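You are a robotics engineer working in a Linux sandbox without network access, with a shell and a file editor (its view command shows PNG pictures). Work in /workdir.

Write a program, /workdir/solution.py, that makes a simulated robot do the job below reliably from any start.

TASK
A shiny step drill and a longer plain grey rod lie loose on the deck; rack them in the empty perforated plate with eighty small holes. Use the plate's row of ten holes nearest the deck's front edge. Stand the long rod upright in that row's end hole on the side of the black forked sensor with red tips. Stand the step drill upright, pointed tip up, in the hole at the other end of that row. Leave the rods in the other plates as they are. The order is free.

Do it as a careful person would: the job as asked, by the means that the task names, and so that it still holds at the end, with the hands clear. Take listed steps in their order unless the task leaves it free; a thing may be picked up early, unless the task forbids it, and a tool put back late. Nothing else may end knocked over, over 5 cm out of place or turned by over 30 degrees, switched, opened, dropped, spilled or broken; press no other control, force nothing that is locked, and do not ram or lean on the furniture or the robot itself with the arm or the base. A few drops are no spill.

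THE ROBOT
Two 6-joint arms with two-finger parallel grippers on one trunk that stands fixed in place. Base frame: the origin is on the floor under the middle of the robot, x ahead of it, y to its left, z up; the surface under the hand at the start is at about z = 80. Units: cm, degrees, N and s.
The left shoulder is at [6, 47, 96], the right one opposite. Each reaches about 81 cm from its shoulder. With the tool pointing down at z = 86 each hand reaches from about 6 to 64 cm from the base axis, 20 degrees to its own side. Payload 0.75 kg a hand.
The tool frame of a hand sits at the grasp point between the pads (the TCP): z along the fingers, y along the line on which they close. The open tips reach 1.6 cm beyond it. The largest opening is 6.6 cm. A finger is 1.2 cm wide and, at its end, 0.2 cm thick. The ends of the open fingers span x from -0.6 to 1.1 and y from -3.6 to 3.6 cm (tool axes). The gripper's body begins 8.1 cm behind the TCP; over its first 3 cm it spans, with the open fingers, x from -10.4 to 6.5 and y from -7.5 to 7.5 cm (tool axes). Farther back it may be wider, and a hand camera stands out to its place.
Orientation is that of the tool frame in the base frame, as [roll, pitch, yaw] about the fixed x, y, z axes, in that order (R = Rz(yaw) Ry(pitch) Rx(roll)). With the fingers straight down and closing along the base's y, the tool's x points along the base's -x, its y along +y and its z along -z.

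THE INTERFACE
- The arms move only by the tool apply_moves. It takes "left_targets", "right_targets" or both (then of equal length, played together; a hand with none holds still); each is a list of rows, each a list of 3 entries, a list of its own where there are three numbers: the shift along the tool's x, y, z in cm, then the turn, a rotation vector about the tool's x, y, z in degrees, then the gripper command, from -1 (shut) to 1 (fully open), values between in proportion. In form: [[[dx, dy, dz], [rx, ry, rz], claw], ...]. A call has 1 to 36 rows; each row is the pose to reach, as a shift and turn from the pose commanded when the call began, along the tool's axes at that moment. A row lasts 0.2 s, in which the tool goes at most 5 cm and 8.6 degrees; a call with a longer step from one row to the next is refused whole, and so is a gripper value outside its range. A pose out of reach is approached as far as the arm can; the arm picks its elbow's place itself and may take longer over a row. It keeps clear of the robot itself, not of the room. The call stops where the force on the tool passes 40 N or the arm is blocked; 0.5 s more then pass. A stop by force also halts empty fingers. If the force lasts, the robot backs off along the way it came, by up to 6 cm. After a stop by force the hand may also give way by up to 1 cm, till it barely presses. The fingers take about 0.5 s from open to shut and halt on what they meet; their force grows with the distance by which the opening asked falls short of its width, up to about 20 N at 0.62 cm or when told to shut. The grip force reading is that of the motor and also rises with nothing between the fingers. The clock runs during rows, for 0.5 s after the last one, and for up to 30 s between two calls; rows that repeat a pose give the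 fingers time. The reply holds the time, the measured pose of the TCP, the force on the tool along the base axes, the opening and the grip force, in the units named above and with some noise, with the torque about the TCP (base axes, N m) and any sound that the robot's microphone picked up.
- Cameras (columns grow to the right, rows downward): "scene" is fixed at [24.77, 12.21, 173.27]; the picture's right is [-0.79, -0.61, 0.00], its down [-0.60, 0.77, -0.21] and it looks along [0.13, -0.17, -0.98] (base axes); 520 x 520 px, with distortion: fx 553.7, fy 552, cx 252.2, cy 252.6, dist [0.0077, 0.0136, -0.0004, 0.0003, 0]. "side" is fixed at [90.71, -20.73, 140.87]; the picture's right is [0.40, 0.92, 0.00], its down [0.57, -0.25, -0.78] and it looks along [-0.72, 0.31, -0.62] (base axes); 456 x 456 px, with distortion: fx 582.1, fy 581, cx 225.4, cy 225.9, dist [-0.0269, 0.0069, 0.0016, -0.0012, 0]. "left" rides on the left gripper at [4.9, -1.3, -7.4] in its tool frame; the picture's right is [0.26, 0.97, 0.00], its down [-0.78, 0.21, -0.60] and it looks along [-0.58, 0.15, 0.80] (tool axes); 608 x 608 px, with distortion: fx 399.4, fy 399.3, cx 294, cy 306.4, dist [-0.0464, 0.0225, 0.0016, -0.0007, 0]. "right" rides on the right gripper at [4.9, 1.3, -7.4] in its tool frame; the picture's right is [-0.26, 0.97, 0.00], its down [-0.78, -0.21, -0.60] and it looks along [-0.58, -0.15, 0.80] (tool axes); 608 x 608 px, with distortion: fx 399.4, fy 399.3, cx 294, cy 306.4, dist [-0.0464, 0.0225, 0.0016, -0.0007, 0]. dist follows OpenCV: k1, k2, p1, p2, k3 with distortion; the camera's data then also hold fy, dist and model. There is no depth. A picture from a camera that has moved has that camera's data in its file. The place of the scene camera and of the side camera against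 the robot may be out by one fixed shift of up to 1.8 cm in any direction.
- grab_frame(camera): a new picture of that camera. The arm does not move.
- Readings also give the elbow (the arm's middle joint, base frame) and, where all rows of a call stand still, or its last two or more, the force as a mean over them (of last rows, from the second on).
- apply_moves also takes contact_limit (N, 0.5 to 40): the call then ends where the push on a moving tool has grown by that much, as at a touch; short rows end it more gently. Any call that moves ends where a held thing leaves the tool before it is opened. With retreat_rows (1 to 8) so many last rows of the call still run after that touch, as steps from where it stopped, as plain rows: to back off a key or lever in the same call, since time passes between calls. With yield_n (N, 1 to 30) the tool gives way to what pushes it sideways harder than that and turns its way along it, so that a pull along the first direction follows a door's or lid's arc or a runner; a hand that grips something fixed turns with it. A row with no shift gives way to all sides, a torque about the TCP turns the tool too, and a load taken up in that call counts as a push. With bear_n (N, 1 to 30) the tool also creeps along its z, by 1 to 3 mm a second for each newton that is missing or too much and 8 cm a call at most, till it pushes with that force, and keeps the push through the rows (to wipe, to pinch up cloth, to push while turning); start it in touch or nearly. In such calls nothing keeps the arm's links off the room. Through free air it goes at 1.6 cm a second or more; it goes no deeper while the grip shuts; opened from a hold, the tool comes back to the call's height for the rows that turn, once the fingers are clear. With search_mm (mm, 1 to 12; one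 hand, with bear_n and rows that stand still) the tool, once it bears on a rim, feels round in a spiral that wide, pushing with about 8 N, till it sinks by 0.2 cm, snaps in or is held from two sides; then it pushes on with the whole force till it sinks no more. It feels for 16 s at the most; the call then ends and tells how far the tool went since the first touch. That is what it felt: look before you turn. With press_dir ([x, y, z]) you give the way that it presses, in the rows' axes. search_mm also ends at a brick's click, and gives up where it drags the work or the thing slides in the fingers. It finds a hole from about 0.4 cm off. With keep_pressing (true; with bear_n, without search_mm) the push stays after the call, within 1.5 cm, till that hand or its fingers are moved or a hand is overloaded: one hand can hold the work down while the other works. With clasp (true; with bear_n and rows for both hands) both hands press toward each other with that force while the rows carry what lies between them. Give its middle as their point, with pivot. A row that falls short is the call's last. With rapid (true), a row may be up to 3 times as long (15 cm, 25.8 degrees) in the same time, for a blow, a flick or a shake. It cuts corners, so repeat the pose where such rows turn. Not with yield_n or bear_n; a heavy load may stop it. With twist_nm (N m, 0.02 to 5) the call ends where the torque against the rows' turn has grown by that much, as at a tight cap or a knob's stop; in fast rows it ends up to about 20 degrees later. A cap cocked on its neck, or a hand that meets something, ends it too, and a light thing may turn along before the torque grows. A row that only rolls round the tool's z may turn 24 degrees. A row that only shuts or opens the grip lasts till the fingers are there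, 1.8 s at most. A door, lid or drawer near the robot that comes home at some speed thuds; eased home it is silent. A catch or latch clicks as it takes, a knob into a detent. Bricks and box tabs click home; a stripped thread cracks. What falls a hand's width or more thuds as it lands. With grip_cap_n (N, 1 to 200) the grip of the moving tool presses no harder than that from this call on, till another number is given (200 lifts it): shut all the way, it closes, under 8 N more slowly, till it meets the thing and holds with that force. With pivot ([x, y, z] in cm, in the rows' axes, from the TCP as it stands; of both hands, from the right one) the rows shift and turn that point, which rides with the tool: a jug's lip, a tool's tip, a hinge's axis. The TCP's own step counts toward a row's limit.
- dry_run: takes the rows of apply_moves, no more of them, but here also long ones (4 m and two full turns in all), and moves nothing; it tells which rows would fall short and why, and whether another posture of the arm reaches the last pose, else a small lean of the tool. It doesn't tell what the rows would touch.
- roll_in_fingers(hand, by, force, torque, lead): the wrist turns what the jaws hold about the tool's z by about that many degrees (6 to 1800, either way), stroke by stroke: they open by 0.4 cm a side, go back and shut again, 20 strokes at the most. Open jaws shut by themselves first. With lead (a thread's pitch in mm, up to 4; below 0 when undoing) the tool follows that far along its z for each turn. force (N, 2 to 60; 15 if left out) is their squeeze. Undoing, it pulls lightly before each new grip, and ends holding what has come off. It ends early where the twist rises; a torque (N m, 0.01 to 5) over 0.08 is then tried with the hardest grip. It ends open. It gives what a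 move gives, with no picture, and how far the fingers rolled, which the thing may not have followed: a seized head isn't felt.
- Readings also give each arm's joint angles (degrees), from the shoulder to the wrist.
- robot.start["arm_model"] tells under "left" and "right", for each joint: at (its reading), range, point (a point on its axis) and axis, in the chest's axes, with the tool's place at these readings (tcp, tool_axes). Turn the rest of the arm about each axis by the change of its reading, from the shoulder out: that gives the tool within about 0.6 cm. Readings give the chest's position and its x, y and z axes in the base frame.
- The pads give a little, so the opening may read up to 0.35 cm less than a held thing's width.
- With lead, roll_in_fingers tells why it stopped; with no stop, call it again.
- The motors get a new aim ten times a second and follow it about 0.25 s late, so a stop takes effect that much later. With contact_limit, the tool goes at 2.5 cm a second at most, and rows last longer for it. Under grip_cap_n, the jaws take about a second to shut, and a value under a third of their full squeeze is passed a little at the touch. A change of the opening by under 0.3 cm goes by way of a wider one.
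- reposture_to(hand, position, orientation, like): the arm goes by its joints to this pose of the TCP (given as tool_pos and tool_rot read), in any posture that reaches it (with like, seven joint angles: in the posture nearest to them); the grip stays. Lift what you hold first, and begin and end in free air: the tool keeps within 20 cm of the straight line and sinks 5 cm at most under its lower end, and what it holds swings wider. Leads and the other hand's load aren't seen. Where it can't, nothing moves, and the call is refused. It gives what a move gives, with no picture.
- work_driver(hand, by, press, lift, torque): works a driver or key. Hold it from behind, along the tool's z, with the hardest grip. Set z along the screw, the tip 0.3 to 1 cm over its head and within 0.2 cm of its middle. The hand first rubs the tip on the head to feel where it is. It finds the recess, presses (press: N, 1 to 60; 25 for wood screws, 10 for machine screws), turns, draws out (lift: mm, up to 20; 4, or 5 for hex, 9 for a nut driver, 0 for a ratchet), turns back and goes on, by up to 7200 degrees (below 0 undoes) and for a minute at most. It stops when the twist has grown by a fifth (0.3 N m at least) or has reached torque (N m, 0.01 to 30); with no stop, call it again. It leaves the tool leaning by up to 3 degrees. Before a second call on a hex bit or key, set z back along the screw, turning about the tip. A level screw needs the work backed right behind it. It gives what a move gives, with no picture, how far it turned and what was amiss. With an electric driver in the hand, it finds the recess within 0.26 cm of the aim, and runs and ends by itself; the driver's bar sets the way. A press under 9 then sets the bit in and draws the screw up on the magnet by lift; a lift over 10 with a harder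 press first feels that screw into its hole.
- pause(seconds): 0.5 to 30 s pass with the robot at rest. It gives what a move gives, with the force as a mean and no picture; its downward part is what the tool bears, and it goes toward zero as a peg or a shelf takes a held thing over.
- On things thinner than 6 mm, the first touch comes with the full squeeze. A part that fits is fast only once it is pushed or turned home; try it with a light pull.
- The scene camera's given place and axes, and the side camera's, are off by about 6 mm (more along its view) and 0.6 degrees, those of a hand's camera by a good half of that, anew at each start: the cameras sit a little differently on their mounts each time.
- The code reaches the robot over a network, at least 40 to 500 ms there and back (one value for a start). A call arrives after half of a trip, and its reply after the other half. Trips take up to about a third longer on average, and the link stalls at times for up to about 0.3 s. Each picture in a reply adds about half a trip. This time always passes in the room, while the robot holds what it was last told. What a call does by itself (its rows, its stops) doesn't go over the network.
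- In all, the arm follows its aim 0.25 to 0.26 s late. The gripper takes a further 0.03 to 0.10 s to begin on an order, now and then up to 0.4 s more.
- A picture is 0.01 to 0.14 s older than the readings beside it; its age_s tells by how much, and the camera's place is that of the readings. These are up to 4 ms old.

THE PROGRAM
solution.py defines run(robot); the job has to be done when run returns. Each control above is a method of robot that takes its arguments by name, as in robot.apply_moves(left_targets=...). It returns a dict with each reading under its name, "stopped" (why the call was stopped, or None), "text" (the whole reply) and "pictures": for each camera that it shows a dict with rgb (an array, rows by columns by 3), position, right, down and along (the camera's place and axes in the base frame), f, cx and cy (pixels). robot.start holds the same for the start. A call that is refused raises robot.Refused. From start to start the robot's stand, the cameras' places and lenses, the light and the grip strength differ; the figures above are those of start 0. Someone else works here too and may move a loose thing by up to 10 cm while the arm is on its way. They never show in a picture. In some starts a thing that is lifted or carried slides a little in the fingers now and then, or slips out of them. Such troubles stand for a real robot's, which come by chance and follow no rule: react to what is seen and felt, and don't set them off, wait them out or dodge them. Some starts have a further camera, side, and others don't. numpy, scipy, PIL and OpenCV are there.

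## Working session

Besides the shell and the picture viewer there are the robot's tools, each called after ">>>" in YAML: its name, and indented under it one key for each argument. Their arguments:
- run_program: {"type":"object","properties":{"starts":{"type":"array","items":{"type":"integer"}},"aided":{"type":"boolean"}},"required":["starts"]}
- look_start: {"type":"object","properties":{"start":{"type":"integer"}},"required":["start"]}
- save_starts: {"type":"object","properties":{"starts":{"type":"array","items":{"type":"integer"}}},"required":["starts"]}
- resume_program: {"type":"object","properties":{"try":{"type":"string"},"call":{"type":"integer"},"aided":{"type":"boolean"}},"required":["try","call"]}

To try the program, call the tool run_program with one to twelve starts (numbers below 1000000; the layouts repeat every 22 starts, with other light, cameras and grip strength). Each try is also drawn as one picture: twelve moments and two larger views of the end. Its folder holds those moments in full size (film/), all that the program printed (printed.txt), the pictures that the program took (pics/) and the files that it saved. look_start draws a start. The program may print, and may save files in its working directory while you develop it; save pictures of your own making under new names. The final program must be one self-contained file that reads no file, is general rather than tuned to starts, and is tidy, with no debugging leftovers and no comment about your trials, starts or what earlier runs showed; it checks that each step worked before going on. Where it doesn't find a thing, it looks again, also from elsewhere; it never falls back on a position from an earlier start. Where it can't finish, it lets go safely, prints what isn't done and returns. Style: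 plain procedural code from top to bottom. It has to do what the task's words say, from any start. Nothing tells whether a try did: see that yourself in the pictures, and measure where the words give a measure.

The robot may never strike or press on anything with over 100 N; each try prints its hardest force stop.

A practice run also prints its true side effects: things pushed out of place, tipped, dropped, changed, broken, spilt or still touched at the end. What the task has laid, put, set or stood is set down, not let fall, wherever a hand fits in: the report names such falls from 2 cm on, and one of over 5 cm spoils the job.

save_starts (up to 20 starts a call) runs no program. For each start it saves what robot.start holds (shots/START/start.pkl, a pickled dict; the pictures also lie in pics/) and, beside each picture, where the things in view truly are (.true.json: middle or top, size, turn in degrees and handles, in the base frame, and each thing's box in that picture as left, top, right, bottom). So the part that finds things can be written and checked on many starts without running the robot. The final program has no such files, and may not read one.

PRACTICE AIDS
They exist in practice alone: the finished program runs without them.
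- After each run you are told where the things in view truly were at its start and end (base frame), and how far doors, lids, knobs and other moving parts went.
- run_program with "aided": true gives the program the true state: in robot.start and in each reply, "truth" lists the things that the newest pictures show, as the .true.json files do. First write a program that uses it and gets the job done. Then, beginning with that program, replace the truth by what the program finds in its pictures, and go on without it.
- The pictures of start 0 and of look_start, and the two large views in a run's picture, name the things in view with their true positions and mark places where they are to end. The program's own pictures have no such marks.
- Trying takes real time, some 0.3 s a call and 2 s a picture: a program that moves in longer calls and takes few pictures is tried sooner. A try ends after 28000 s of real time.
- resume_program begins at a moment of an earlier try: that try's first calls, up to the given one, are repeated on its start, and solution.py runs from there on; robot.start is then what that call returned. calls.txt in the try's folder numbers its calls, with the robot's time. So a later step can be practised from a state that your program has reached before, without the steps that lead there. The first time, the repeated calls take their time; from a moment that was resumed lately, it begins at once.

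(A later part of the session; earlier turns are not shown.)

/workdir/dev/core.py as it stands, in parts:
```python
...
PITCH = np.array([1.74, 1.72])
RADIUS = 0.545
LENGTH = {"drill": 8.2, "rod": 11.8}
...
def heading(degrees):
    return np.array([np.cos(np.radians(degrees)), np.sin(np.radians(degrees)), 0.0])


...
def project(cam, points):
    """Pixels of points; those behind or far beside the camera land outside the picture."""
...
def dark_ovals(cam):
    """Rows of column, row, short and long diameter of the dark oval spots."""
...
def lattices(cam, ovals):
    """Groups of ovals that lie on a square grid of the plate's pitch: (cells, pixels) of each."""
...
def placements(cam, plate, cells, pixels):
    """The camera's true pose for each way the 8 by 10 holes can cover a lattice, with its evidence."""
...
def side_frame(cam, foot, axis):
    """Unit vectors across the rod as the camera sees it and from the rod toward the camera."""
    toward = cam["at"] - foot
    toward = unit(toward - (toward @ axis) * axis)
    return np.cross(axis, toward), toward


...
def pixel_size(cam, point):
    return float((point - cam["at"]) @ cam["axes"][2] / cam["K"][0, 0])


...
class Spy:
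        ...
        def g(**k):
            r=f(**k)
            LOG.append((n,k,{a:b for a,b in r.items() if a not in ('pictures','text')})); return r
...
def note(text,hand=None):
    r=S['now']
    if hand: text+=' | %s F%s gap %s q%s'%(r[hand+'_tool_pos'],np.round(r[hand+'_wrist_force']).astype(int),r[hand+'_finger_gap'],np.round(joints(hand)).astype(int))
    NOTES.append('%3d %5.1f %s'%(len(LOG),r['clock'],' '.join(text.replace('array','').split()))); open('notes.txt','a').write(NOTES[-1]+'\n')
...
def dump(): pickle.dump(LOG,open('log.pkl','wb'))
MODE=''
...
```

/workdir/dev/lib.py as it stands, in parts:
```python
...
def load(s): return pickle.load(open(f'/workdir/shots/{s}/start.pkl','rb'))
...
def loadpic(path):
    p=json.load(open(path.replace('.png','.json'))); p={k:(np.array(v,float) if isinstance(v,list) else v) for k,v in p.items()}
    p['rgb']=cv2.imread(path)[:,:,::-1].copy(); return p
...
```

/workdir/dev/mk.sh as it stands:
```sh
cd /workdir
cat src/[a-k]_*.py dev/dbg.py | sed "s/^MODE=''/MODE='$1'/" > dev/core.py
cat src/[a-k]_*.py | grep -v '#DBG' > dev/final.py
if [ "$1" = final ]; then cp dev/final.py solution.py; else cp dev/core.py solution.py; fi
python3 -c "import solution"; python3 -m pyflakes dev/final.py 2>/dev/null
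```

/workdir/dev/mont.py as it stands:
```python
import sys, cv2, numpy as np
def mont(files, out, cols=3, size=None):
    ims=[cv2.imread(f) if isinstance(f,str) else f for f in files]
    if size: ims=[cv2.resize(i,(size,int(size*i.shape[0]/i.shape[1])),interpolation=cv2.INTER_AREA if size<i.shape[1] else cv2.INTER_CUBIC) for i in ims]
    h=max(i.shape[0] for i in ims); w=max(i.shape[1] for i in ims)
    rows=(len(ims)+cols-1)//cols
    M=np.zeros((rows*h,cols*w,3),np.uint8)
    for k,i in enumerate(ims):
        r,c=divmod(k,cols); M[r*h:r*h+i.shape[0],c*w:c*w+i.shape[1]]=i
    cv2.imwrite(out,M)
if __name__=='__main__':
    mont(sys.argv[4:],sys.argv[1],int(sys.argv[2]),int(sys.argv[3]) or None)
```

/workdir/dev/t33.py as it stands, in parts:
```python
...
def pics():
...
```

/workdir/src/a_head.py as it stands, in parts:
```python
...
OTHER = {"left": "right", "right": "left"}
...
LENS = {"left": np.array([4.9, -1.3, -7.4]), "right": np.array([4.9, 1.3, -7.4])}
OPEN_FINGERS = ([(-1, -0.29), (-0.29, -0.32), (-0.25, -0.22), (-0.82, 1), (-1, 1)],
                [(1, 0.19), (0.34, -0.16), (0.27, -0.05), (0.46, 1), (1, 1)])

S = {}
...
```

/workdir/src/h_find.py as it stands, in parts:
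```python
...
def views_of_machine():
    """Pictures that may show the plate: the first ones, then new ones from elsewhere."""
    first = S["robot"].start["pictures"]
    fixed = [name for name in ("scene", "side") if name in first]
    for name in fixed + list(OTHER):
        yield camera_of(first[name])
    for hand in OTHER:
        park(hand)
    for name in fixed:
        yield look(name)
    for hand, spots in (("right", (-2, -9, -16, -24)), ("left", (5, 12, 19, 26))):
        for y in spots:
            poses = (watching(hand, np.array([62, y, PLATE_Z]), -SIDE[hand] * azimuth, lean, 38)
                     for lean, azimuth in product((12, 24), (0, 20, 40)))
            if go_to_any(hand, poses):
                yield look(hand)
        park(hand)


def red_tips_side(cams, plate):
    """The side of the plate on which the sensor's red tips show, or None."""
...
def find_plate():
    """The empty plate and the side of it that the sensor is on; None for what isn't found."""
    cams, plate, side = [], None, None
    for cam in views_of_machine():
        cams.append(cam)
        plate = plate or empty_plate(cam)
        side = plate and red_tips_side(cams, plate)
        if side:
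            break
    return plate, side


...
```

View /workdir/dev/m1.png

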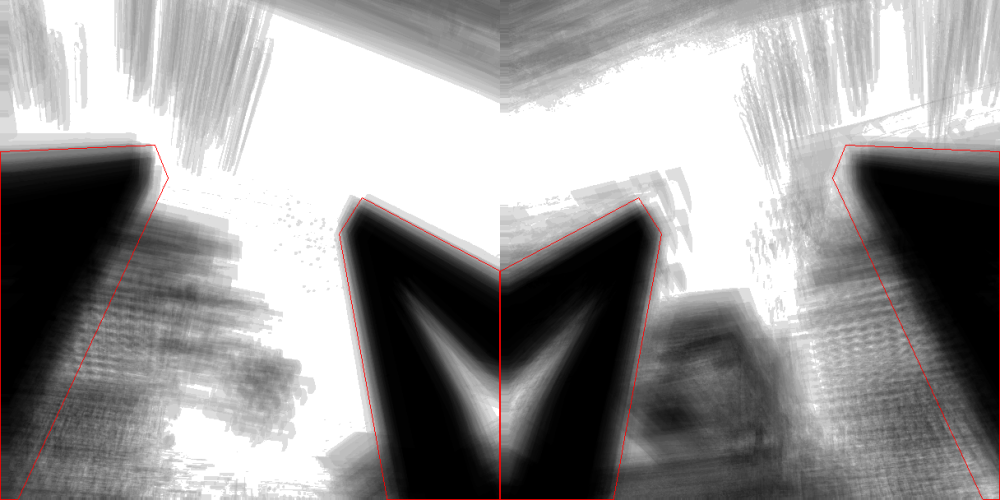

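```bash
cd /workdir; python3 - <<'E'
p='src/a_head.py'; s=open(p).read()
s=s.replace('''([(-1, -0.29), (-0.29, -0.32), (-0.25, -0.22), (-0.82, 1), (-1, 1)],
                [(1, 0.19), (0.34, -0.16), (0.27, -0.05), (0.46, 1), (1, 1)])''','''([(-1, -0.33), (-0.29, -0.35), (-0.25, -0.22), (-0.85, 1), (-1, 1)],
                [(1, 0.17), (0.33, -0.18), (0.25, -0.05), (0.44, 1), (1, 1)])''')
open(p,'w').write(s)
p='src/h_find.py'; s=open(p).read()
s=s.replace('''    for name in fixed + list(OTHER):
''','''    if "blind" in MODE: fixed = []  #DBG
    for name in fixed + list(OTHER):
        if "blind" in MODE: continue  #DBG
''')
s=s.replace('''        side = plate and red_tips_side(cams, plate)
''','''        side = plate and red_tips_side(cams, plate)
        note("view %s %s %s %s" % (cam["at"], plate and plate["corner"], side, S.pop("dbg", "")))  #DBG
''')
open(p,'w').write(s)
E
sh dev/mk.sh blind
```

```text
(no output)
```

>>> run_program:
  starts: [9,10,11]

```text
start 9: the program ran to its end; ended at 279 s after 232 calls; force stops 9, the hardest at 40 N; side effects: none; picture: runs/024_start9/film.png
truly, at the start (base frame, cm): long carbide rod middle [30.6, 10.0, 80.5], turned -90.0 degrees; plate D row 1 hole 1 top [56.2, 8.3, 86.5], turned -89.0 degrees; step drill middle [32.4, -8.0, 80.5], turned -90.0 degrees; plate D row 1 hole 10 top [56.4, -7.2, 86.5], turned -89.0 degrees; green start button middle [48.6, -38.5, 85.0], slid to -0.0 (shut 0.0, open 0.4); eighty-hole perforated plate middle [62.4, 0.6, 87.6], turned -89.0 degrees; black stop button middle [48.6, -43.5, 85.0], slid to -0.0 (shut 0.0, open 0.4); jaws drawer middle [40.2, 23.5, 68.7], slid to 0.0 (shut 0.0, open 42.0); blue count clear button middle [48.6, -48.5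, 85.0], slid to -0.0 (shut 0.0, open 0.4)
truly, at the end (base frame, cm): long carbide rod middle [56.2, 8.3, 92.4], turned 74.0 degrees; plate D row 1 hole 1 top [56.2, 8.3, 86.5], turned -89.0 degrees; step drill middle [56.4, -7.2, 90.6], turned 58.0 degrees; plate D row 1 hole 10 top [56.4, -7.2, 86.5], turned -89.0 degrees; green start button middle [48.6, -38.5, 85.0], slid to -0.0 (shut 0.0, open 0.4); black stop button middle [48.6, -43.5, 85.0], slid to -0.0 (shut 0.0, open 0.4); cell light switch middle [48.2, -55.6, 85.2], turned to 90.0 degrees (shut 0.0, open 90.0); jaws drawer middle [40.2, 23.5, 68.7], slid to 0.0 (shut 0.0, open 42.0); main switch middle [48.2, -63.1, 85.2], turned to 90.0 degrees (shut 0.0, open 90.0)
truly, parts that move: green start button slides from 0 (shut) to 4 (open) mm: -0 at the start, -0 to -0 on the way, -0 at the end; black stop button slides from 0 (shut) to 4 (open) mm: -0 at the start, -0 to -0 on the way, -0 at the end; jaws drawer slides from 0 (shut) to 420 (open) mm: 0 at the start, 0 to 0 on the way, 0 at the end; blue count clear button slides from 0 (shut) to 4 (open) mm: -0 at the start, -0 to -0 on the way, -0 at the end; cell light switch turns from 0 (shut) to 90 (open) degrees: 90 at the start, 90 to 90 on the way, 90 at the end; console emergency stop slides from 0 (shut) to 8 (open) mm: 0 at the start, 0 to 0 on the way, 0 at the end; collets drawer slides from 0 (shut) to 420 (open) mm: 0 at the start, 0 to 0 on the way, 0 at the end; narrow cupboard door turns from 0 (shut) to 100 (open) degrees: 0 at the start, 0 to 0 on the way, 0 at the end
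The drill stands in its hole.
The rod stands in its hole.

start 10: the program ran to its end; ended at 217 s after 124 calls; force stops 0; side effects: none; picture: runs/024_start10/film.png
truly, at the start (base frame, cm): long carbide rod middle [30.6, 0.0, 80.5], turned -90.0 degrees; plate D row 1 hole 1 top [56.2, -1.8, 86.5], turned -89.0 degrees; step drill middle [32.4, -18.0, 80.5], turned -90.0 degrees; plate D row 1 hole 10 top [56.4, -17.2, 86.5], turned -89.0 degrees; jaws drawer middle [40.2, 13.5, 68.7], slid to 0.0 (shut 0.0, open 42.0); eighty-hole perforated plate middle [62.4, -9.4, 87.6], turned -89.0 degrees
truly, at the end (base frame, cm): long carbide rod middle [56.1, -1.7, 92.4], turned 72.0 degrees; plate D row 1 hole 1 top [56.2, -1.8, 86.5], turned -89.0 degrees; step drill middle [56.4, -17.2, 90.6], turned 65.0 degrees; plate D row 1 hole 10 top [56.4, -17.2, 86.5], turned -89.0 degrees; black stop button middle [48.6, -53.5, 85.0], slid to -0.0 (shut 0.0, open 0.4); blue count clear button middle [48.6, -58.5, 85.0], slid to -0.0 (shut 0.0, open 0.4)
truly, parts that move: jaws drawer slides from 0 (shut) to 420 (open) mm: 0 at the start, 0 to 0 on the way, 0 at the end; blue count clear button slides from 0 (shut) to 4 (open) mm: -0 at the start, -0 to -0 on the way, -0 at the end; console emergency stop slides from 0 (shut) to 8 (open) mm: 0 at the start, 0 to 0 on the way, 0 at the end; collets drawer slides from 0 (shut) to 420 (open) mm: 0 at the start, 0 to 0 on the way, 0 at the end; narrow cupboard door turns from 0 (shut) to 100 (open) degrees: 0 at the start, 0 to 0 on the way, 0 at the end; black stop button slides from 0 (shut) to 4 (open) mm: -0 at the start, -0 to -0 on the way, -0 at the end
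The drill stands in its hole.
The rod stands in its hole.

start 11: the program ran to its end; ended at 973 s after 734 calls; force stops 0; side effects: none; picture: runs/024_start11/film.png
truly, at the start (base frame, cm): long carbide rod middle [30.6, 5.0, 80.5], turned -90.0 degrees; plate D row 1 hole 1 top [56.2, 3.3, 86.5], turned -89.0 degrees; step drill middle [32.4, -13.0, 80.5], turned -90.0 degrees; plate D row 1 hole 10 top [56.4, -12.2, 86.5], turned -89.0 degrees; green start button middle [48.6, -43.5, 85.0], slid to -0.0 (shut 0.0, open 0.4); eighty-hole perforated plate middle [62.4, -4.4, 87.6], turned -89.0 degrees; black stop button middle [48.6, -48.5, 85.0], slid to -0.0 (shut 0.0, open 0.4)
truly, at the end (base frame, cm): long carbide rod middle [32.9, 0.7, 80.6], turned -87.0 degrees; plate D row 1 hole 1 top [56.2, 3.3, 86.5], turned -89.0 degrees; step drill middle [56.4, -12.2, 90.6], turned 82.0 degrees; plate D row 1 hole 10 top [56.4, -12.2, 86.5], turned -89.0 degrees; green start button middle [48.6, -43.5, 85.0], slid to -0.0 (shut 0.0, open 0.4); black stop button middle [48.6, -48.5, 85.0], slid to -0.0 (shut 0.0, open 0.4); blue count clear button middle [48.6, -53.5, 85.0], slid to -0.0 (shut 0.0, open 0.4); console emergency stop middle [46.9, -65.0, 93.5], slid to 0.0 (shut 0.0, open 0.8); cell light switch middle [48.2, -60.6, 85.2], turned to 90.0 degrees (shut 0.0, open 90.0)
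truly, parts that move: green start button slides from 0 (shut) to 4 (open) mm: -0 at the start, -0 to -0 on the way, -0 at the end; black stop button slides from 0 (shut) to 4 (open) mm: -0 at the start, -0 to -0 on the way, -0 at the end; blue count clear button slides from 0 (shut) to 4 (open) mm: -0 at the start, -0 to -0 on the way, -0 at the end; console emergency stop slides from 0 (shut) to 8 (open) mm: 0 at the start, 0 to 0 on the way, 0 at the end; cell light switch turns from 0 (shut) to 90 (open) degrees: 90 at the start, 90 to 90 on the way, 90 at the end; jaws drawer slides from 0 (shut) to 420 (open) mm: 0 at the start, 0 to 0 on the way, 0 at the end
The drill stands in its hole.
The rod is not racked: it would not go into its hole.
```

```bash
cd /workdir; python3 dev/brief.py 024 | cut -c1-700; for s in 9 10 11; do head -8 runs/024_start$s/notes.txt | grep "view\|plate\|closer" | cut -c1-140; done; grep -v "foot \[\|sink" runs/024_start9/notes.txt | sed 's/stopped in row \([0-9]*\).*|/row \1 |/' | cut -c1-150 | sed -n '4,60p'
```

```text
9 | drill az-28 t0.50 hold5.2 STOP stopped in@38 STOP stopped in@41 STOP stopped in@53 STOP stopped in@59 STOP stopped in@62 STOP stopped in@65 STOP stopped in@68 STOP stopped in@79 STOP stopped in@82 n38/u0 d2.46 [.651.] | rod az-16 t0.49 hold4.9 n14/u0 d2.68 [.85.7] T269.5
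10 | drill az-24 t0.28 hold4.6 n10/u0 d2.47 [.63.94] | rod az-12 t-0.30 hold5.0 n10/u0 d2.43 [.79.74] T205.6
11 | drill az-15 t0.74 hold4.8 n12/u0 d2.39 [.911.] | rod az-3 t-0.19 hold5.1 SLIDE-1.1@183 SLIDE+1.2@198 SLIDE+0.4@201 SLIDE-1.2@213 put back@225 t-0.24 | rod az-3 t-0.21 EMPTY-shut@244 EMPTY-lifted@246 | rod az-3 lay better right@254 t0.55 t0.50 | rod az-3 t-0.20 STOP stopped in@297 EMPTY-lifted@297 | rod az-3 t-0.15 hold5.4 SLIDE-0.6@329 SLIDE+0.6@332 SLIDE-0.5@346 SLIDE+0.5@357 SLIDE-0.5@360 SLIDE+0.6@374 SLIDE-0.5@388 put back@397 t-0.16 | rod az-3 t-0.20 hold5.5 SLIDE-0.7@443 SLIDE+0.7@446 SLIDE-0.4@457 SLIDE+0.5@460 put back@497 t-0.36 | rod az-3 t-0.20 hold5.4 SLIDE-0.4@527 SLIDE+0.4@541 put back@612 t-0.19 | rod az-3 t-0.23 hold5.4 SLIDE-0.5@656 SLIDE+1.2@659 SLIDE-0.5@670 SLIDE-0.5
  4   8.3 view [ 33.33 -8.09 114.21] [53.84 -5.42 89. ] None cells 74 open 64 shut 0 margin 3.8
  6  10.9 view [ 41.78 -20.13 119.15] [53.84 -5.42 89. ] None
  9  13.7 view [ 39.5 -19.66 118.56] [53.84 -5.42 89. ] None
 11  15.2 view [ 39.03 -19.53 119.31] [53.84 -5.42 89. ] None
 14  20.9 view [ 33.37 11.09 114.02] [53.84 -5.42 89. ] left
 14  20.9 plate (([53.84, -5.42, 89. ]), -4.3) left
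 17  26.4 closer left (([-0.06, 2.91, 0.08]), 74, np.float64(4.2))
  4   8.7 view [ 33.34 -8.22 114.22] [ 56.5 -17.35 89. ] left cells 76 open 69 shut 0 margin 4.1
  4   8.7 plate (([ 56.5 , -17.35, 89. ]), 0.2) left
  8  18.1 closer left (([-0.25, -0.42, 0.02]), 77, np.float64(7.2))
  5   9.7 view [ 33.73 -7.81 113.77] [ 57.43 -12.8 89. ] None cells 80 open 80 shut 0 margin 6.1
  7  12.7 view [ 41.8 -20.06 118.89] [ 57.43 -12.8 89. ] left
  7  12.7 plate (([ 57.43, -12.8 , 89. ]), 9.2) left
 10  20.9 closer left (([-2.24, -2.06, -0.33]), 75, np.float64(4.6))
 11  15.2 view [ 39.03 -19.53 119.31] [53.84 -5.42 89. ] None
 14  20.9 view [ 33.37 11.09 114.02] [53.84 -5.42 89. ] left
 14  20.9 plate (([53.84, -5.42, 89. ]), -4.3) left
 17  26.4 closer left (([-0.06, 2.91, 0.08]), 74, np.float64(4.2))
 22  37.0 drill az -28 bar (([30.04, -6.04, 80.16]), -2)
 24  38.9 pick look 11 (([30.47, -7.14, 79.75]), -4, 'L7.9 f4.8')
 26  40.7 pick look 4 (([31.15, -7.98, 79.8 ]), -2, 'L7.7 f5.4')
 29  46.4 touch 0.50 | [29.8, -7.8, 81.15] F[-4 -1 14] gap 3.53 q[ 71 30 104 -43 46 -76]
 30  47.9 shut | [29.74, -7.58, 81.06] F[-5 -3 13] gap 0.99 q[ 71 30 104 -43 45 -76]
 31  50.7 lifted | [29.62, -8.37, 89.2] F[ -1 -1 -11] gap 0.99 q[ 71 21 99 -34 58 -90]
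 32  50.7 hold [ 4.36 -0.3 4.2 ] [-0.84 0. -0.55] free 5.18 clear 0.98 end -0.54 0.22
 35  59.7 staged | [35.41, 2.2, 96.42] F[ -5 -14 -3] gap 0.99 q[ 76 64 22 -61 106 92]
 38  67.3 STOP row 10 | [44.83, -2.62, 96.72] F[ -6 -20 -2] gap 0.99 q[ 66 55 39 -60 92 94]
 38  67.3 hover | [44.83, -2.62, 96.72] F[ -6 -20 -2] gap 0.99 q[ 66 55 39 -60 92 94]
 41  69.3 STOP row 5 | [47.6, -3.95, 95.58] F[-1 -2 -1] gap 0.99 q[ 62 54 40 -56 89 93]
 53  82.0 STOP row 7 | [55.56, -7.24, 95.95] F[-18 -23 -6] gap 0.99 q[ 51 53 36 -43 78 81]
 59  87.8 STOP row 8 | [55.35, -6.91, 95.25] F[-17 -21 -6] gap 0.99 q[ 52 53 38 -46 76 83]
 62  90.0 STOP row 7 | [55.24, -6.73, 97.19] F[-2 -5 -2] gap 0.99 q[ 52 52 36 -45 77 82]
 65  91.8 STOP row 4 | [55.17, -6.76, 97.31] F[ -9 -11 -3] gap 0.99 q[ 52 51 37 -45 77 81]
 68  93.8 STOP row 6 | [55.09, -6.73, 96.92] F[-5 -6 -3] gap 0.99 q[ 52 50 39 -45 75 82]
 70  97.4 hover | [48.02, -4.35, 98.61] F[4 6 3] gap 0.99 q[ 62 52 40 -60 89 92]
 79 105.6 STOP row 6 | [55.79, -7.23, 97.97] F[-17 -22 -7] gap 0.99 q[ 52 53 34 -48 79 81]
 82 107.9 STOP row 7 | [55.3, -6.73, 96.71] F[ -9 -12 -4] gap 0.99 q[ 52 53 36 -47 78 83]
158 177.0 stands [0.65 1. ]
167 196.5 rod az -16 bar (([30.55, 10.1 , 80.14]), -177)
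169 198.5 pick look 11 (([30.72, 10.22, 80.18]), 4, 'L11.6 f1.1')
171 200.2 pick look 4 (([30.92, 10.31, 80.26]), 3, 'L11.6 f1.1')
174 205.8 touch 0.49 | [31.28, 10.24, 81.6] F[-1 1 1] gap 3.56 q[ 68 27 108 -44 44 -76]
175 207.4 shut | [31.25, 10.23, 81.6] F[-2 3 0] gap 1.02 q[ 68 27 108 -44 44 -76]
176 210.2 lifted | [31.1, 10.56, 91.14] F[ 0 1 -11] gap 1.02 q[ 68 16 103 -35 57 -91]
177 210.2 hold [3.98 0.08 4.28] [-0.86 -0.01 -0.5 ] free 4.86 clear 1.00 end 0.68 0.28
179 218.4 staged | [35.06, 13.16, 97.4] F[ 5 -14 -5] gap 1.02 q[ 67 3 124 -85 42 114]
183 226.7 hover | [48.49, 9.64, 98.54] F[-10 12 -1] gap 1.02 q[ 51 18 100 -78 30 96]
229 269.5 stands [0.85 0.7 ]
```

```bash
cd /workdir; awk '$1>=90 && $1<=300' runs/024_start11/notes.txt | sed 's/clear \(....\) end/c\1 e/; s/ elbow/ el/' | cut -c1-135 | head -75
```

```text
 90 144.1 staged | [35.96, 4.85, 97.51] F[ 5 -17 -6] gap 1.02 q[ 73 22 96 -70 60 108]
 94 153.6 hover | [49.85, 4.47, 98.95] F[-11 18 -1] gap 1.02 q[ 57 32 77 -66 50 90]
 96 153.6 foot [-6.01 -0.2 3.88] lean [-2.1 0.1] free 5.35 c0.74 e 0.04 1.35 nNone/67 m-1/4 el 77
 99 155.5 foot [-6.24 -1.22 4.59] lean [-3.1 -5.4] free 5.42 c0.66 e 0.00 2.79 n53/67 m1/11 el 76
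102 160.1 foot [-0. -0.97 2.24] lean [3.6 1.2] free 5.42 c0.57 e 0.00 1.45 n35/67 m2/11 el 65
105 163.8 foot [-0.34 0.09 1.16] lean [ 5.2 -0.2] free 5.43 c0.51 e 0.00 1.73 n45/66 m6/11 el 67
108 167.5 foot [-0.06 -0.07 1.32] lean [4.1 0.3] free 5.50 c0.53 e 0.00 1.54 n42/67 m6/11 el 67
111 171.2 foot [-0.1 -0.05 1.05] lean [4.3 0.2] free 5.39 c0.54 e 0.00 1.68 n44/68 m6/10 el 67
114 173.8 foot [ 0.04 -0.05 -0.04] lean [3.4 0.2] free 5.49 c0.58 e 0.00 0.71 n46/67 m6/9 el 68
117 176.2 foot [ 0.05 -0.04 -0.05] lean [ 4.3 -0. ] free 5.48 c0.52 e 0.00 0.69 n45/66 m6/9 el 69
120 178.5 foot [ 0.06 -0.04 -0.07] lean [ 4. -0.2] free 5.52 c0.55 e -0.02 0.65 n46/66 m6/9 el 69
123 181.0 foot [-0.29 0.21 0.04] lean [ 5.3 -0.2] free 5.42 c0.50 e 0.00 0.61 n47/67 m6/10 el 68
126 184.7 foot [-0.14 0.02 1.41] lean [3.8 0.2] free 5.68 c0.48 e 0.00 1.26 n41/65 m6/10 el 67
129 188.4 foot [0.05 0.05 1.34] lean [4.1 0.4] free 5.64 c0.52 e 0.00 1.33 n41/66 m6/10 el 67
132 192.1 foot [-0.11 -0.13 0.9 ] lean [4. 0.3] free 5.62 c0.51 e 0.02 0.62 n44/67 m6/10 el 67
135 195.8 foot [-0.03 0.02 0.81] lean [4.7 0.1] free 5.58 c0.52 e -0.02 0.66 n43/66 m6/10 el 66
138 198.1 foot [ 0. 0.06 -0.04] lean [4.6 0.1] free 5.62 c0.55 e 0.04 0.62 n45/66 m6/9 el 68
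141 200.4 foot [ 0.01 0.06 -0.04] lean [4.8 0. ] free 5.63 c0.53 e 0.00 0.60 n45/65 m6/9 el 68
144 202.7 foot [-0.01 0.05 0. ] lean [ 5.5 -0.2] free 5.57 c0.52 e 0.00 0.60 n45/65 m6/9 el 68
147 205.2 foot [-0.4 0.13 0.27] lean [ 7.5 -0.8] free 5.52 c0.53 e 0.00 0.68 n46/66 m6/10 el 66
150 208.9 foot [-0.14 -0.16 1.4 ] lean [ 4.5 -0.1] free 5.65 c0.50 e -0.02 1.38 n41/64 m6/10 el 67
153 212.6 foot [-0.01 -0.08 1.25] lean [4.5 0.1] free 5.54 c0.51 e 0.02 1.54 n41/66 m6/10 el 68
156 216.3 foot [-0. -0.16 1.12] lean [4.4 0.2] free 5.56 c0.54 e 0.00 1.56 n42/65 m6/10 el 68
159 220.0 foot [-0.18 -0.08 0.6 ] lean [4.6 0. ] free 5.65 c0.53 e 0.00 0.66 n45/64 m6/10 el 69
162 223.7 foot [-0.07 0.09 0.58] lean [ 4.2 -0.2] free 5.69 c0.52 e 0.00 0.68 n43/62 m6/10 el 69
165 227.4 foot [-0.17 0.06 0.64] lean [ 4.9 -0.1] free 5.66 c0.50 e 0.00 0.67 n44/66 m6/10 el 68
168 231.1 foot [-0.1 0.03 0.82] lean [ 4.5 -0.1] free 5.67 c0.49 e 0.00 0.62 n42/65 m6/10 el 68
171 233.4 foot [ 0.05 -0.02 -0.07] lean [ 3.4 -0. ] free 5.76 c0.55 e -0.02 0.67 n45/65 m6/9 el 69
174 235.7 foot [ 0.12 -0.02 -0.03] lean [ 3.5 -0. ] free 5.70 c0.55 e 0.00 0.63 n44/66 m6/9 el 69
177 238.0 foot [ 0.15 -0.03 -0.05] lean [ 3.6 -0.2] free 5.68 c0.56 e 0.00 0.62 n44/63 m6/9 el 70
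180 240.4 foot [-1.31 -0.02 -0.15] lean [ 2.2 -0.4] free 5.87 c0.50 e -0.06 0.68 n46/63 m6/10 el 69
183 244.1 foot [-0.1 0.16 4.12] lean [3.5 1. ] free 4.78 c0.59 e -0.02 0.60 n27/64 m4/10 el 61
186 247.8 foot [-0.11 -0.07 1.95] lean [4.2 0.5] free 4.67 c0.62 e -0.02 0.67 n38/65 m6/10 el 62
189 251.7 foot [-0.06 0.01 1.12] lean [4.5 0.1] free 4.68 c0.57 e -0.04 0.38 n41/63 m6/9 el 62
192 253.4 foot [-0.18 0.21 1.07] lean [ 3.5 -0.1] free 4.68 c0.61 e -0.02 0.48 n40/63 m6/10 el 63
195 255.2 foot [-0.22 0.22 1.12] lean [ 0.7 -0.8] free 4.51 c0.61 e -0.10 0.44 n42/66 m6/10 el 64
198 256.9 foot [-1.01 0.47 -0.4 ] lean [2. 0.7] free 5.92 c0.56 e 0.52 0.74 n43/65 m5/11 el 66
201 260.6 foot [-0.33 -0.12 2.84] lean [ 2.9 -0.6] free 6.29 c0.43 e 0.02 0.52 n33/61 m5/10 el 55
204 264.3 foot [-0.22 0.17 1.18] lean [ 4.1 -0.5] free 6.30 c0.46 e 0.00 0.80 n38/63 m6/10 el 56
207 268.0 foot [-0.18 0.05 0.63] lean [ 3.9 -0.6] free 6.36 c0.44 e 0.00 0.80 n38/63 m6/10 el 56
211 277.0 hover | [49.86, 4.48, 97.99] F[ 14 -21 -4] gap 1.02 q[ 58 33 76 -66 51 90]
213 277.0 foot [-7.3 -0.4 3.18] lean [5.6 1.8] free 5.20 c0.34 e 0.18 1.16 nNone/66 m-1/4 el 76
216 278.9 foot [-7.09 -1.15 3.37] lean [-16.4 -2.9] free 5.26 c0.09 e -0.56 0.94 nNone/65 m-1/10 el 77
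219 280.8 foot [-10.27 -0.51 4.67] lean [1.5 1.3] free 4.53 c0.03 e 0.06 0.45 nNone/64 m-1/10 el 82
222 282.7 foot [-10.67 -2.13 5.69] lean [-18.2 -8.1] free 4.19 c0.03 e -0.24 0.15 n67/65 m1/10 el 82
225 290.6 put back
230 306.6 touch -0.24 | [32.33, -0.25, 81.16] F[-2 5 0] gap 1.02 q[ 72 45 74 -35 61 -80]
235 313.7 rod az -3 bar (([32.36, -1.6 , 80.55]), -170)
238 317.3 pick look 11 (([32.49, -0.96, 80.27]), 10, 'L11.7 f1.1')
240 319.2 pick look 4 (([32.4 , -1.88, 80.36]), 11, 'L11.7 f1.3')
243 325.6 touch -0.21 | [32.57, -1.57, 81.01] F[-4 13 -1] gap 3.6 q[ 72 48 68 -34 64 -83]
244 327.3 shut | [32.52, -1.6, 81.01] F[-4 12 0] gap 0.0 q[ 72 48 68 -33 64 -83]
246 331.8 lifted | [32.32, -1.29, 90.18] F[-1 2 -9] gap 3.6 q[ 72 42 62 -30 77 -91]
254 343.1 rod az -3 bar (([30.84, -7.84, 80.14]), 19)
254 343.1 lay better right 18 1 10
259 356.8 pick look 11 (([31.76, -7.14, 80.02]), 21, 'L11.5 f1.1')
261 358.6 pick look 4 (([31.97, -6.76, 80.25]), 19, 'L11.6 f0.8')
264 364.6 touch 0.55 | [31.5, -6.84, 81.79] F[2 5 4] gap 3.65 q[ 63 28 101 -20 39 -122]
265 366.2 shut | [31.49, -6.92, 81.79] F[-5 -8 0] gap 1.02 q[ 63 28 101 -20 39 -122]
266 369.1 lifted | [31.36, -7.38, 91.12] F[ -1 -3 -11] gap 1.02 q[ 63 19 95 -15 56 -129]
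270 379.3 touch 0.50 | [32.51, 0.88, 82.03] F[-1 -1 -1] gap 1.02 q[ 66 40 78 -20 51 -113]
287 415.0 rod az -3 bar (([32.08, -0.01, 81.18]), 10)
290 418.3 pick look 11 (([31.99, 1.05, 80.26]), 10, 'L11.7 f0.9')
292 420.2 pick look 4 (([32.33, 1.71, 80.37]), 11, 'L11.7 f1.2')
295 426.9 touch -0.20 | [32.51, 1.56, 81.02] F[-2 3 2] gap 3.54 q[ 71 42 79 -35 59 -79]
296 428.5 shut | [32.49, 1.54, 81.02] F[-1 2 1] gap 1.02 q[ 71 42 79 -35 59 -79]
297 431.6 STOP stopped in row 11 (left hand): the held thing left the tool; the commanded pose is now the measured one | [32.41, 1.73, 
297 431.6 lifted | [32.41, 1.73, 90.31] F[ 2 -8 3] gap 0.0 q[ 71 35 74 -32 71 -88]
```

```bash
cd /workdir; sed -n '136,146p;183,186p' runs/024_start11/calls.txt | cut -c1-120; ls runs/024_start11/pics/1[6-9]*.png runs/024_start11/pics/2[0-3]*.png| tr '\n' ' ' | sed 's/runs.024_start11.pics.//g'; cat dev/lib.py | head -40; cat dev/t26.py | head -30
```

```text
136 198.1 s apply_moves
137 198.3 s grab_frame
138 198.6 s grab_frame
139 200.4 s apply_moves
140 200.6 s grab_frame
141 200.9 s grab_frame
142 202.7 s apply_moves
143 202.9 s grab_frame
144 203.2 s grab_frame
145 205.2 s apply_moves
146 205.4 s grab_frame
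183 244.6 s grab_frame
184 247.8 s apply_moves
185 247.9 s grab_frame
186 248.2 s grab_frame
160_right.png 162_left.png 163_right.png 165_left.png 166_right.png 168_left.png 169_right.png 171_left.png 172_right.png 175_left.png 176_right.png 178_left.png 179_right.png 181_left.png 182_right.png 185_left.png 186_right.png 188_left.png 189_right.png 191_left.png 192_right.png 194_left.png 195_right.png 198_left.png 199_right.png 201_left.png 202_right.png 204_left.png 205_right.png 207_left.png 208_right.png 210_left.png 211_right.png 214_left.png 215_right.png 217_left.png 218_right.png 220_left.png 221_right.png 223_left.png 224_right.png 226_left.png 227_right.png 229_left.png 230_right.png 233_left.png 234_right.png 236_left.png 237_right.png import numpy as np, cv2, pickle, json, glob
from scipy.spatial.transform import Rotation as Rot
from scipy.optimize import least_squares
def load(s): return pickle.load(open(f'/workdir/shots/{s}/start.pkl','rb'))
def truth(s):
    T={}
    for f in glob.glob(f'/workdir/shots/{s}/pics/*.true.json'):
        for t in json.load(open(f))['things']: T[t['name']]=t
    return T
def loadpic(path):
    p=json.load(open(path.replace('.png','.json'))); p={k:(np.array(v,float) if isinstance(v,list) else v) for k,v in p.items()}
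    p['rgb']=cv2.imread(path)[:,:,::-1].copy(); return p
def K(p): return np.array([[p['f'],0,p['cx']],[0,p['fy'],p['cy']],[0,0,1.]])
def axes(p):
    M=np.array([p['right'],p['down'],p['along']],float); u,_,v=np.linalg.svd(M); return u@v
def proj(p,X):
    X=np.asarray(X,float); c=(X-p['position'])@axes(p).T
    x=c[...,0]/c[...,2]; y=c[...,1]/c[...,2]; k1,k2,p1,p2,k3=p['dist']; r=x*x+y*y; g=1+r*(k1+r*(k2+r*k3))
    return np.stack([p['f']*(x*g+2*p1*x*y+p2*(r+2*x*x))+p['cx'],p['fy']*(y*g+p1*(r+2*y*y)+2*p2*x*y)+p['cy']],-1)
def rays(p,uv):
    n=cv2.undistortPoints(np.asarray(uv,float).reshape(-1,1,2),K(p),np.asarray(p['dist'],float)).reshape(-1,2)
    d=np.c_[n,np.ones(len(n))]@axes(p); return d/np.linalg.norm(d,axis=1,keepdims=True)
def ortho(p,z,x0,x1,y0,y1,res):
    xs=np.arange(x1,x0,-res); ys=np.arange(y1,y0,-res)
    X,Y=np.meshgrid(xs,ys,indexing='ij'); uv=proj(p,np.stack([X,Y,0*X+z],-1)).astype(np.float32)
    return cv2.remap(p['rgb'],uv[...,0],uv[...,1],cv2.INTER_CUBIC)
def tri(ps,uvs):
    A=np.zeros((3,3)); b=np.zeros(3)
    for p,uv in zip(ps,uvs):
        d=rays(p,uv)[0]; M=np.eye(3)-np.outer(d,d); A+=M; b+=M@p['position']
    return np.linalg.solve(A,b)
def fk(m,q,allpts=False):
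    R=np.eye(3); t=np.zeros(3); pts=[]
    for a,p,ax,qq in zip(m['at'],m['point'],m['axis'],q):
        p=np.array(p); pts.append(R@p+t+[0,0,96])
        Ri=Rot.from_rotvec(np.radians(qq-a)*np.array(ax)).as_matrix()
        t=t+R@(p-Ri@p); R=R@Ri
    P=R@np.array(m['tcp'])+t+[0,0,96]; RR=R@np.array(m['tool_axes']).T
    return (P,RR,pts) if allpts else (P,RR)
def ik(m,P,R,q0):
import sys; sys.path.insert(0,'dev')
from core import *
from lib import loadpic
from mont import mont
import core
def hold_case(run,pic,hand):
    p=loadpic(f'runs/{run}/pics/{pic}_{hand}.png'); cam=camera_of(p)
    # tool pose from the camera's nominal mounting
    s=SIDE[hand]
    M=np.array([[0.26*s,0.97,0],[-0.78,0.21*s,-0.6],[-0.58,0.15*s,0.8]]); u,_,v=np.linalg.svd(M); M=u@v
    R=cam['axes'].T@M; P=cam['at']-R@LENS[hand]
    return cam,P,R
def draw(cam,foot,axis,L,col):
    im=cam['im']; ac=side_frame(cam,foot,axis)[0]
    for s in(-1,1):
        a,b=project(cam,np.array([foot+s*RADIUS*ac,foot+L*axis+s*RADIUS*ac]))
        cv2.line(im,tuple(map(int,a)),tuple(map(int,b)),col,1)
if __name__=='__main__':
  ims=[]
  for pic in sys.argv[4:]:
    cam,p,R=hold_case(sys.argv[1],pic,sys.argv[2]); kind=sys.argv[3]
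    grip, axis = p + R @ GRIP_POINT, R @ leaning(0, 90 - PICK_LEAN).T @ UP
    rod = measure_rod(kind, [cam], grip - FOOT_TO_GRIP[kind] * axis, axis, grip, DECK_Z)
    print(R.T@(rod['foot']-p),R.T@rod['axis'],rod['free'],rod['clear'],S['dbg'])
    cam['im']=cam['rgb'][:,:,::-1].copy()
    draw(cam,grip - FOOT_TO_GRIP[kind] * axis,axis,LENGTH[kind],(0,255,255)); draw(cam,rod['foot'],rod['axis'],LENGTH[kind],(0,0,255))
    ims.append(cam['im'][:,180:460])
  mont(ims,'/tmp/m.png',len(ims))
```

```bash
cd /workdir; cat > dev/replay.py <<'E'
"""python3 dev/replay.py RUN_startS [upto]: replays a run with dev/core.py, dumps measure_rod args to /tmp/sights_RUN.pkl"""
import sys,os,glob,pickle,re; sys.path.insert(0,'/workdir/dev')
import core, numpy as np
from lib import loadpic, load
class Stop(Exception): pass
class Fake:
    class Refused(Exception): pass
    def __init__(s,run,upto):
        d='/workdir/runs/'+run; s.log=pickle.load(open(d+'/log.pkl','rb')); s.i=0; s.upto=upto
        n=int(run.split('start')[1]); s.start=load(n) if os.path.exists('/workdir/shots/%d'%n) else pickle.load(open(d+'/start.pkl','rb'))
        s.pics=sorted([f for f in glob.glob(d+'/pics/*.png') if '/000_' not in f],key=lambda f:int(os.path.basename(f).split('_')[0]))
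    def call(s,name,**k):
        if s.i>=min(s.upto,len(s.log)): raise Stop
        n,kk,r=s.log[s.i]; s.i+=1
        if n!=name: print('diverged at',s.i); raise Stop
        r=dict(r)
        if n=='grab_frame':
            f=s.pics.pop(0); assert k['camera'] in f,(f,k); r['pictures']={k['camera']:loadpic(f)}; s.last=f
        return r
    def __getattr__(s,n): return lambda **k: s.call(n,**k)
if __name__=='__main__':
    run=sys.argv[1]; f=Fake(run,int(sys.argv[2]) if len(sys.argv)>2 else 9999); os.chdir('/tmp'); out=[]
    if os.path.exists('notes.txt'): os.remove('notes.txt')
    orig=core.measure_rod
    def spy(*a):
        r=orig(*a)
        if len(a[1])==2: out.append((f.i,a,r,core.S['hole'],core.S['az']))
        return r
    core.measure_rod=spy
    try: core.run(f)
    except Stop: pass
    pickle.dump(out,open('/tmp/sights_%s.pkl'%run,'wb')); print(len(out),'sights')
E
cat > dev/t42.py <<'E'
import sys,pickle; sys.path.insert(0,'dev')
from core import *
from mont import mont
D={d[0]:d for d in pickle.load(open('/tmp/sights_%s.pkl'%sys.argv[1],'rb'))}
ims=[]
for c in sys.argv[3:]:
    i,(kind,views,foot,axis,grip,ground),r,hole,az=D[int(c)]
    for v in views:
        z=float(sys.argv[2]); half=int(z/pixel_size(v,r['foot'])); k=200/half
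        c0=project(v,r['foot']+z*0.35*r['axis']); M=np.array([[k,0,200-k*c0[0]],[0,k,200-k*c0[1]]])
        im=cv2.warpAffine(v['rgb'][:,:,::-1].copy(),M,(400,400),flags=cv2.INTER_CUBIC); im=np.clip(im*(230/np.percentile(im,99)),0,255).astype(np.uint8)
        P=lambda X:(project(v,X)*k+M[:,2]).astype(np.int32)
        ac=side_frame(v,r['foot'],r['axis'])[0]
        for s in(-1,1):
            for t in np.arange(0,LENGTH[kind]+.01,LENGTH[kind]/30): cv2.circle(im,tuple(map(int,P(r['foot']+t*r['axis']+s*RADIUS*ac))),1,(0,0,255),-1)
        for t in range(0,360,15): cv2.circle(im,tuple(map(int,P(hole+0.6*heading(t)))),1,(0,255,0),-1)
        ims.append(im)
mont(ims,'dev/m1.png',min(4,len(ims)),None if len(ims)<4 else 350)
E
python3 dev/replay.py 024_start11 226; tail -3 /tmp/notes.txt | cut -c1-120; python3 dev/t42.py 024_start11 1.6 135 141
```

```text
The drill stands in its hole.
54 sights
219 280.8 foot [-10.27 -0.51 4.67] lean [1.5 1.3] free 4.53 clear 0.03 end 0.06 0.45 nNone/64 m-1/10 elbow 82
222 282.7 foot [-10.67 -2.13 5.69] lean [-18.2 -8.1] free 4.19 clear 0.03 end -0.24 0.15 n67/65 m1/10 elbow 82
225 290.6 put back
```

View /workdir/dev/m1.png

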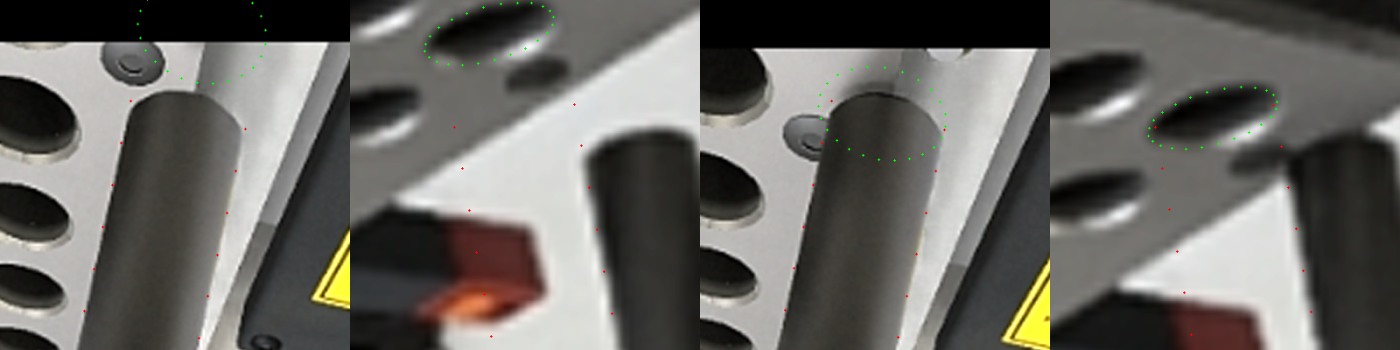

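```bash
cd /workdir; cat > dev/t43.py <<'E'
import sys,pickle; sys.path.insert(0,'dev')
from core import *
from mont import mont
ims=[]
for arg in sys.argv[1:]:
    run,c,w=arg.split(':')
    D={d[0]:d for d in pickle.load(open('/tmp/sights_%s.pkl'%run,'rb'))}
    i,(kind,views,foot,axis,grip,ground),r,hole,az=D[int(c)]; v=views[int(w)]
    im=v['rgb'][:,:,::-1].copy()
    cv2.drawContours(im,cv2.findContours(v['covered'].astype(np.uint8),cv2.RETR_LIST,cv2.CHAIN_APPROX_NONE)[0],-1,(0,0,255),1)
    cv2.circle(im,tuple(map(int,project(v,hole))),6,(0,255,0),2); ims.append(im)
mont(ims,'dev/m1.png',3,450)
E
python3 dev/t43.py 024_start11:96:0 024_start11:99:0 024_start11:105:0; python3 -c "
import pickle
print([d[0] for d in pickle.load(open('/tmp/sights_024_start11.pkl','rb'))][:3])"; grep -h -A1 hover runs/02[23]_*/notes.txt | grep foot | sed 's/.* n\([^ ]*\) m\([^ ]*\).*/\1 \2/' | tr '\n' ';'
```

```text
[33, 36, 39]
31/72 3/5;58/51 2/5;60/50 1/5;37/74 3/5;53/57 3/7;35/77 2/5;55/62 3/8;21/78 2/6;52/53 2/4;42/76 2/5;55/59 2/6;36/79 2/7;56/64 2/7;34/77 2/5;58/56 2/7;42/77 3/5;57/63 3/5;33/74 2/6;55/58 3/5;38/77 2/6;50/59 2/3;
```

View /workdir/dev/m1.png

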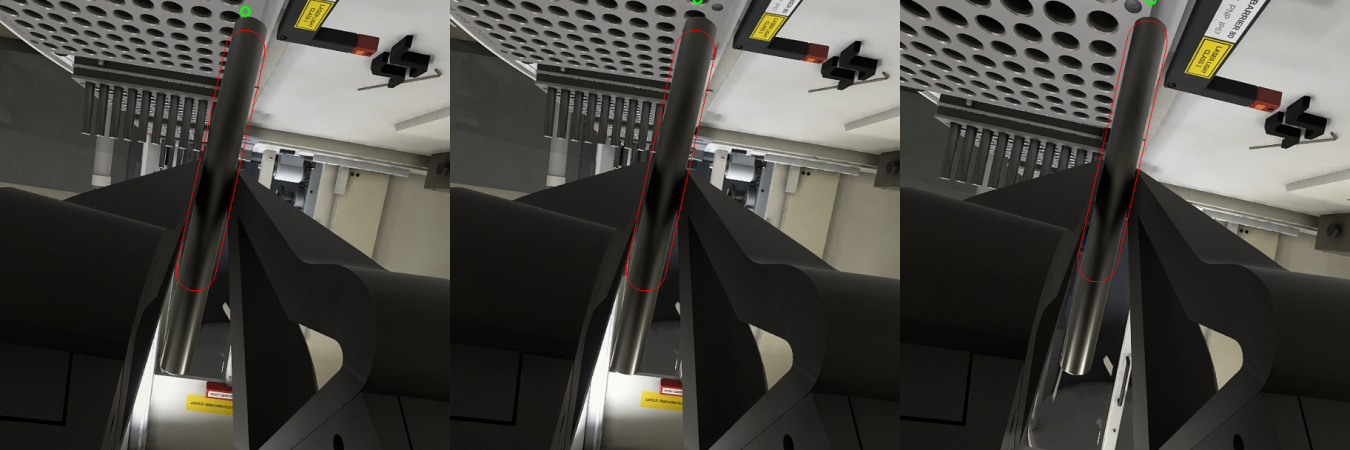

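```bash
cd /workdir; cat > dev/t44.py <<'E'
import sys,os,glob; sys.path.insert(0,'/workdir/dev')
import core,numpy as np
from core import *
from replay import Fake,Stop
from multiprocessing import Pool
def job(a):
    run,mode=a.split(':'); core.MODE=mode; os.chdir('/tmp'); out=[]; f=Fake(run,9999)
    def spy(cam,plate,doubt):
        r=orig(cam,plate,doubt)
        if doubt==2.0 and r:
            opts=[o for cells,pixels in sorted(lattices(cam,dark_ovals(cam)),key=lambda g:-len(g[0]))[:3] for o in placements(cam,plate,cells,pixels)]
            ev=lambda d:max([s for s,o in opts if np.linalg.norm(o['at']-r['at']-(np.array(d)*PITCH)@plate['axes'][:2])<0.8] or [-9])
            e0=ev((0,0)); out.append('%s %d %s e%.0f row %.1f %.1f col %.1f %.1f d%s'%(run,f.i,f.last[-9:-4],e0,e0-ev((1,0)),e0-ev((-1,0)),e0-ev((0,1)),e0-ev((0,-1)),np.round(r['at']-cam['at'],1)))
        return r
    orig=core.located; core.located=spy
    try: core.run(f)
    except Stop: pass
    core.located=orig
    return out
with Pool(2) as P:
    for o in P.map(job,sys.argv[1:]): print('\n'.join(o[:4]))
E
time python3 dev/t44.py 022_start19: 022_start37: 022_start60: 024_start10:blind 024_start9:blind 2>&1 | grep -v "stands in\|racked"
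```

```text
diverged at 112
022_start19 37 right e10 row 3.0 2.4 col 2.0 3.6 d[0.8 0.6 0.1]
022_start19 38 _left e41 row 5.6 8.0 col 6.6 6.0 d[-0.1 -0.  -0.4]
022_start19 100 _left e28 row 4.2 1.9 col 2.2 4.2 d[-0.3 -1.   0. ]
022_start19 101 right e28 row 4.7 6.7 col 4.2 3.5 d[ 0.5  0.4 -0.6]
022_start37 27 right e23 row 4.0 3.3 col 2.0 4.2 d[ 0.7 -1.3 -0.4]
022_start37 28 _left e42 row 7.0 7.0 col 5.4 4.8 d[ 0.4 -0.  -0.2]
022_start37 85 _left e32 row 4.8 3.2 col 1.8 2.8 d[ 0.6  0.  -0.3]
022_start37 86 right e36 row 6.8 7.5 col 6.0 6.9 d[ 0.7 -0.7  0.1]
022_start60 27 right e20 row 4.0 3.6 col 2.3 4.8 d[-0.4 -1.3  0.2]
022_start60 28 _left e47 row 7.6 7.8 col 7.0 6.2 d[ 0.6 -0.1  0.5]
022_start60 88 _left e33 row 4.8 4.2 col 1.8 2.8 d[ 0.8 -0.4 -0.3]
022_start60 89 right e35 row 6.6 7.5 col 7.7 6.2 d[ 0.2 -2.2  0.9]
024_start10 30 right e22 row 4.6 4.0 col 1.6 4.2 d[-0.1  0.3  0.2]
024_start10 31 _left e47 row 8.3 8.0 col 7.4 7.2 d[-0.1 -0.1  0. ]
024_start10 88 _left e26 row 3.6 2.3 col 3.2 6.2 d[-0.6 -0.4  0.2]
024_start10 89 right e33 row 5.4 7.6 col 4.8 4.5 d[ 0.1 -0.1  0.3]
024_start9 39 right e26 row 5.0 3.9 col 2.7 4.8 d[-1.5  1.7  0.6]
024_start9 40 _left e40 row 6.4 5.6 col 4.4 5.2 d[-0.1  0.3  0. ]
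024_start9 71 right e5 row 1.8 1.6 col 2.3 2.4 d[-1.7  1.4  0.5]
024_start9 72 _left e40 row 6.2 5.6 col 4.4 4.6 d[-0.1  0.4  0. ]
real	0m26.134s
user	0m39.197s
sys	0m1.189s
```

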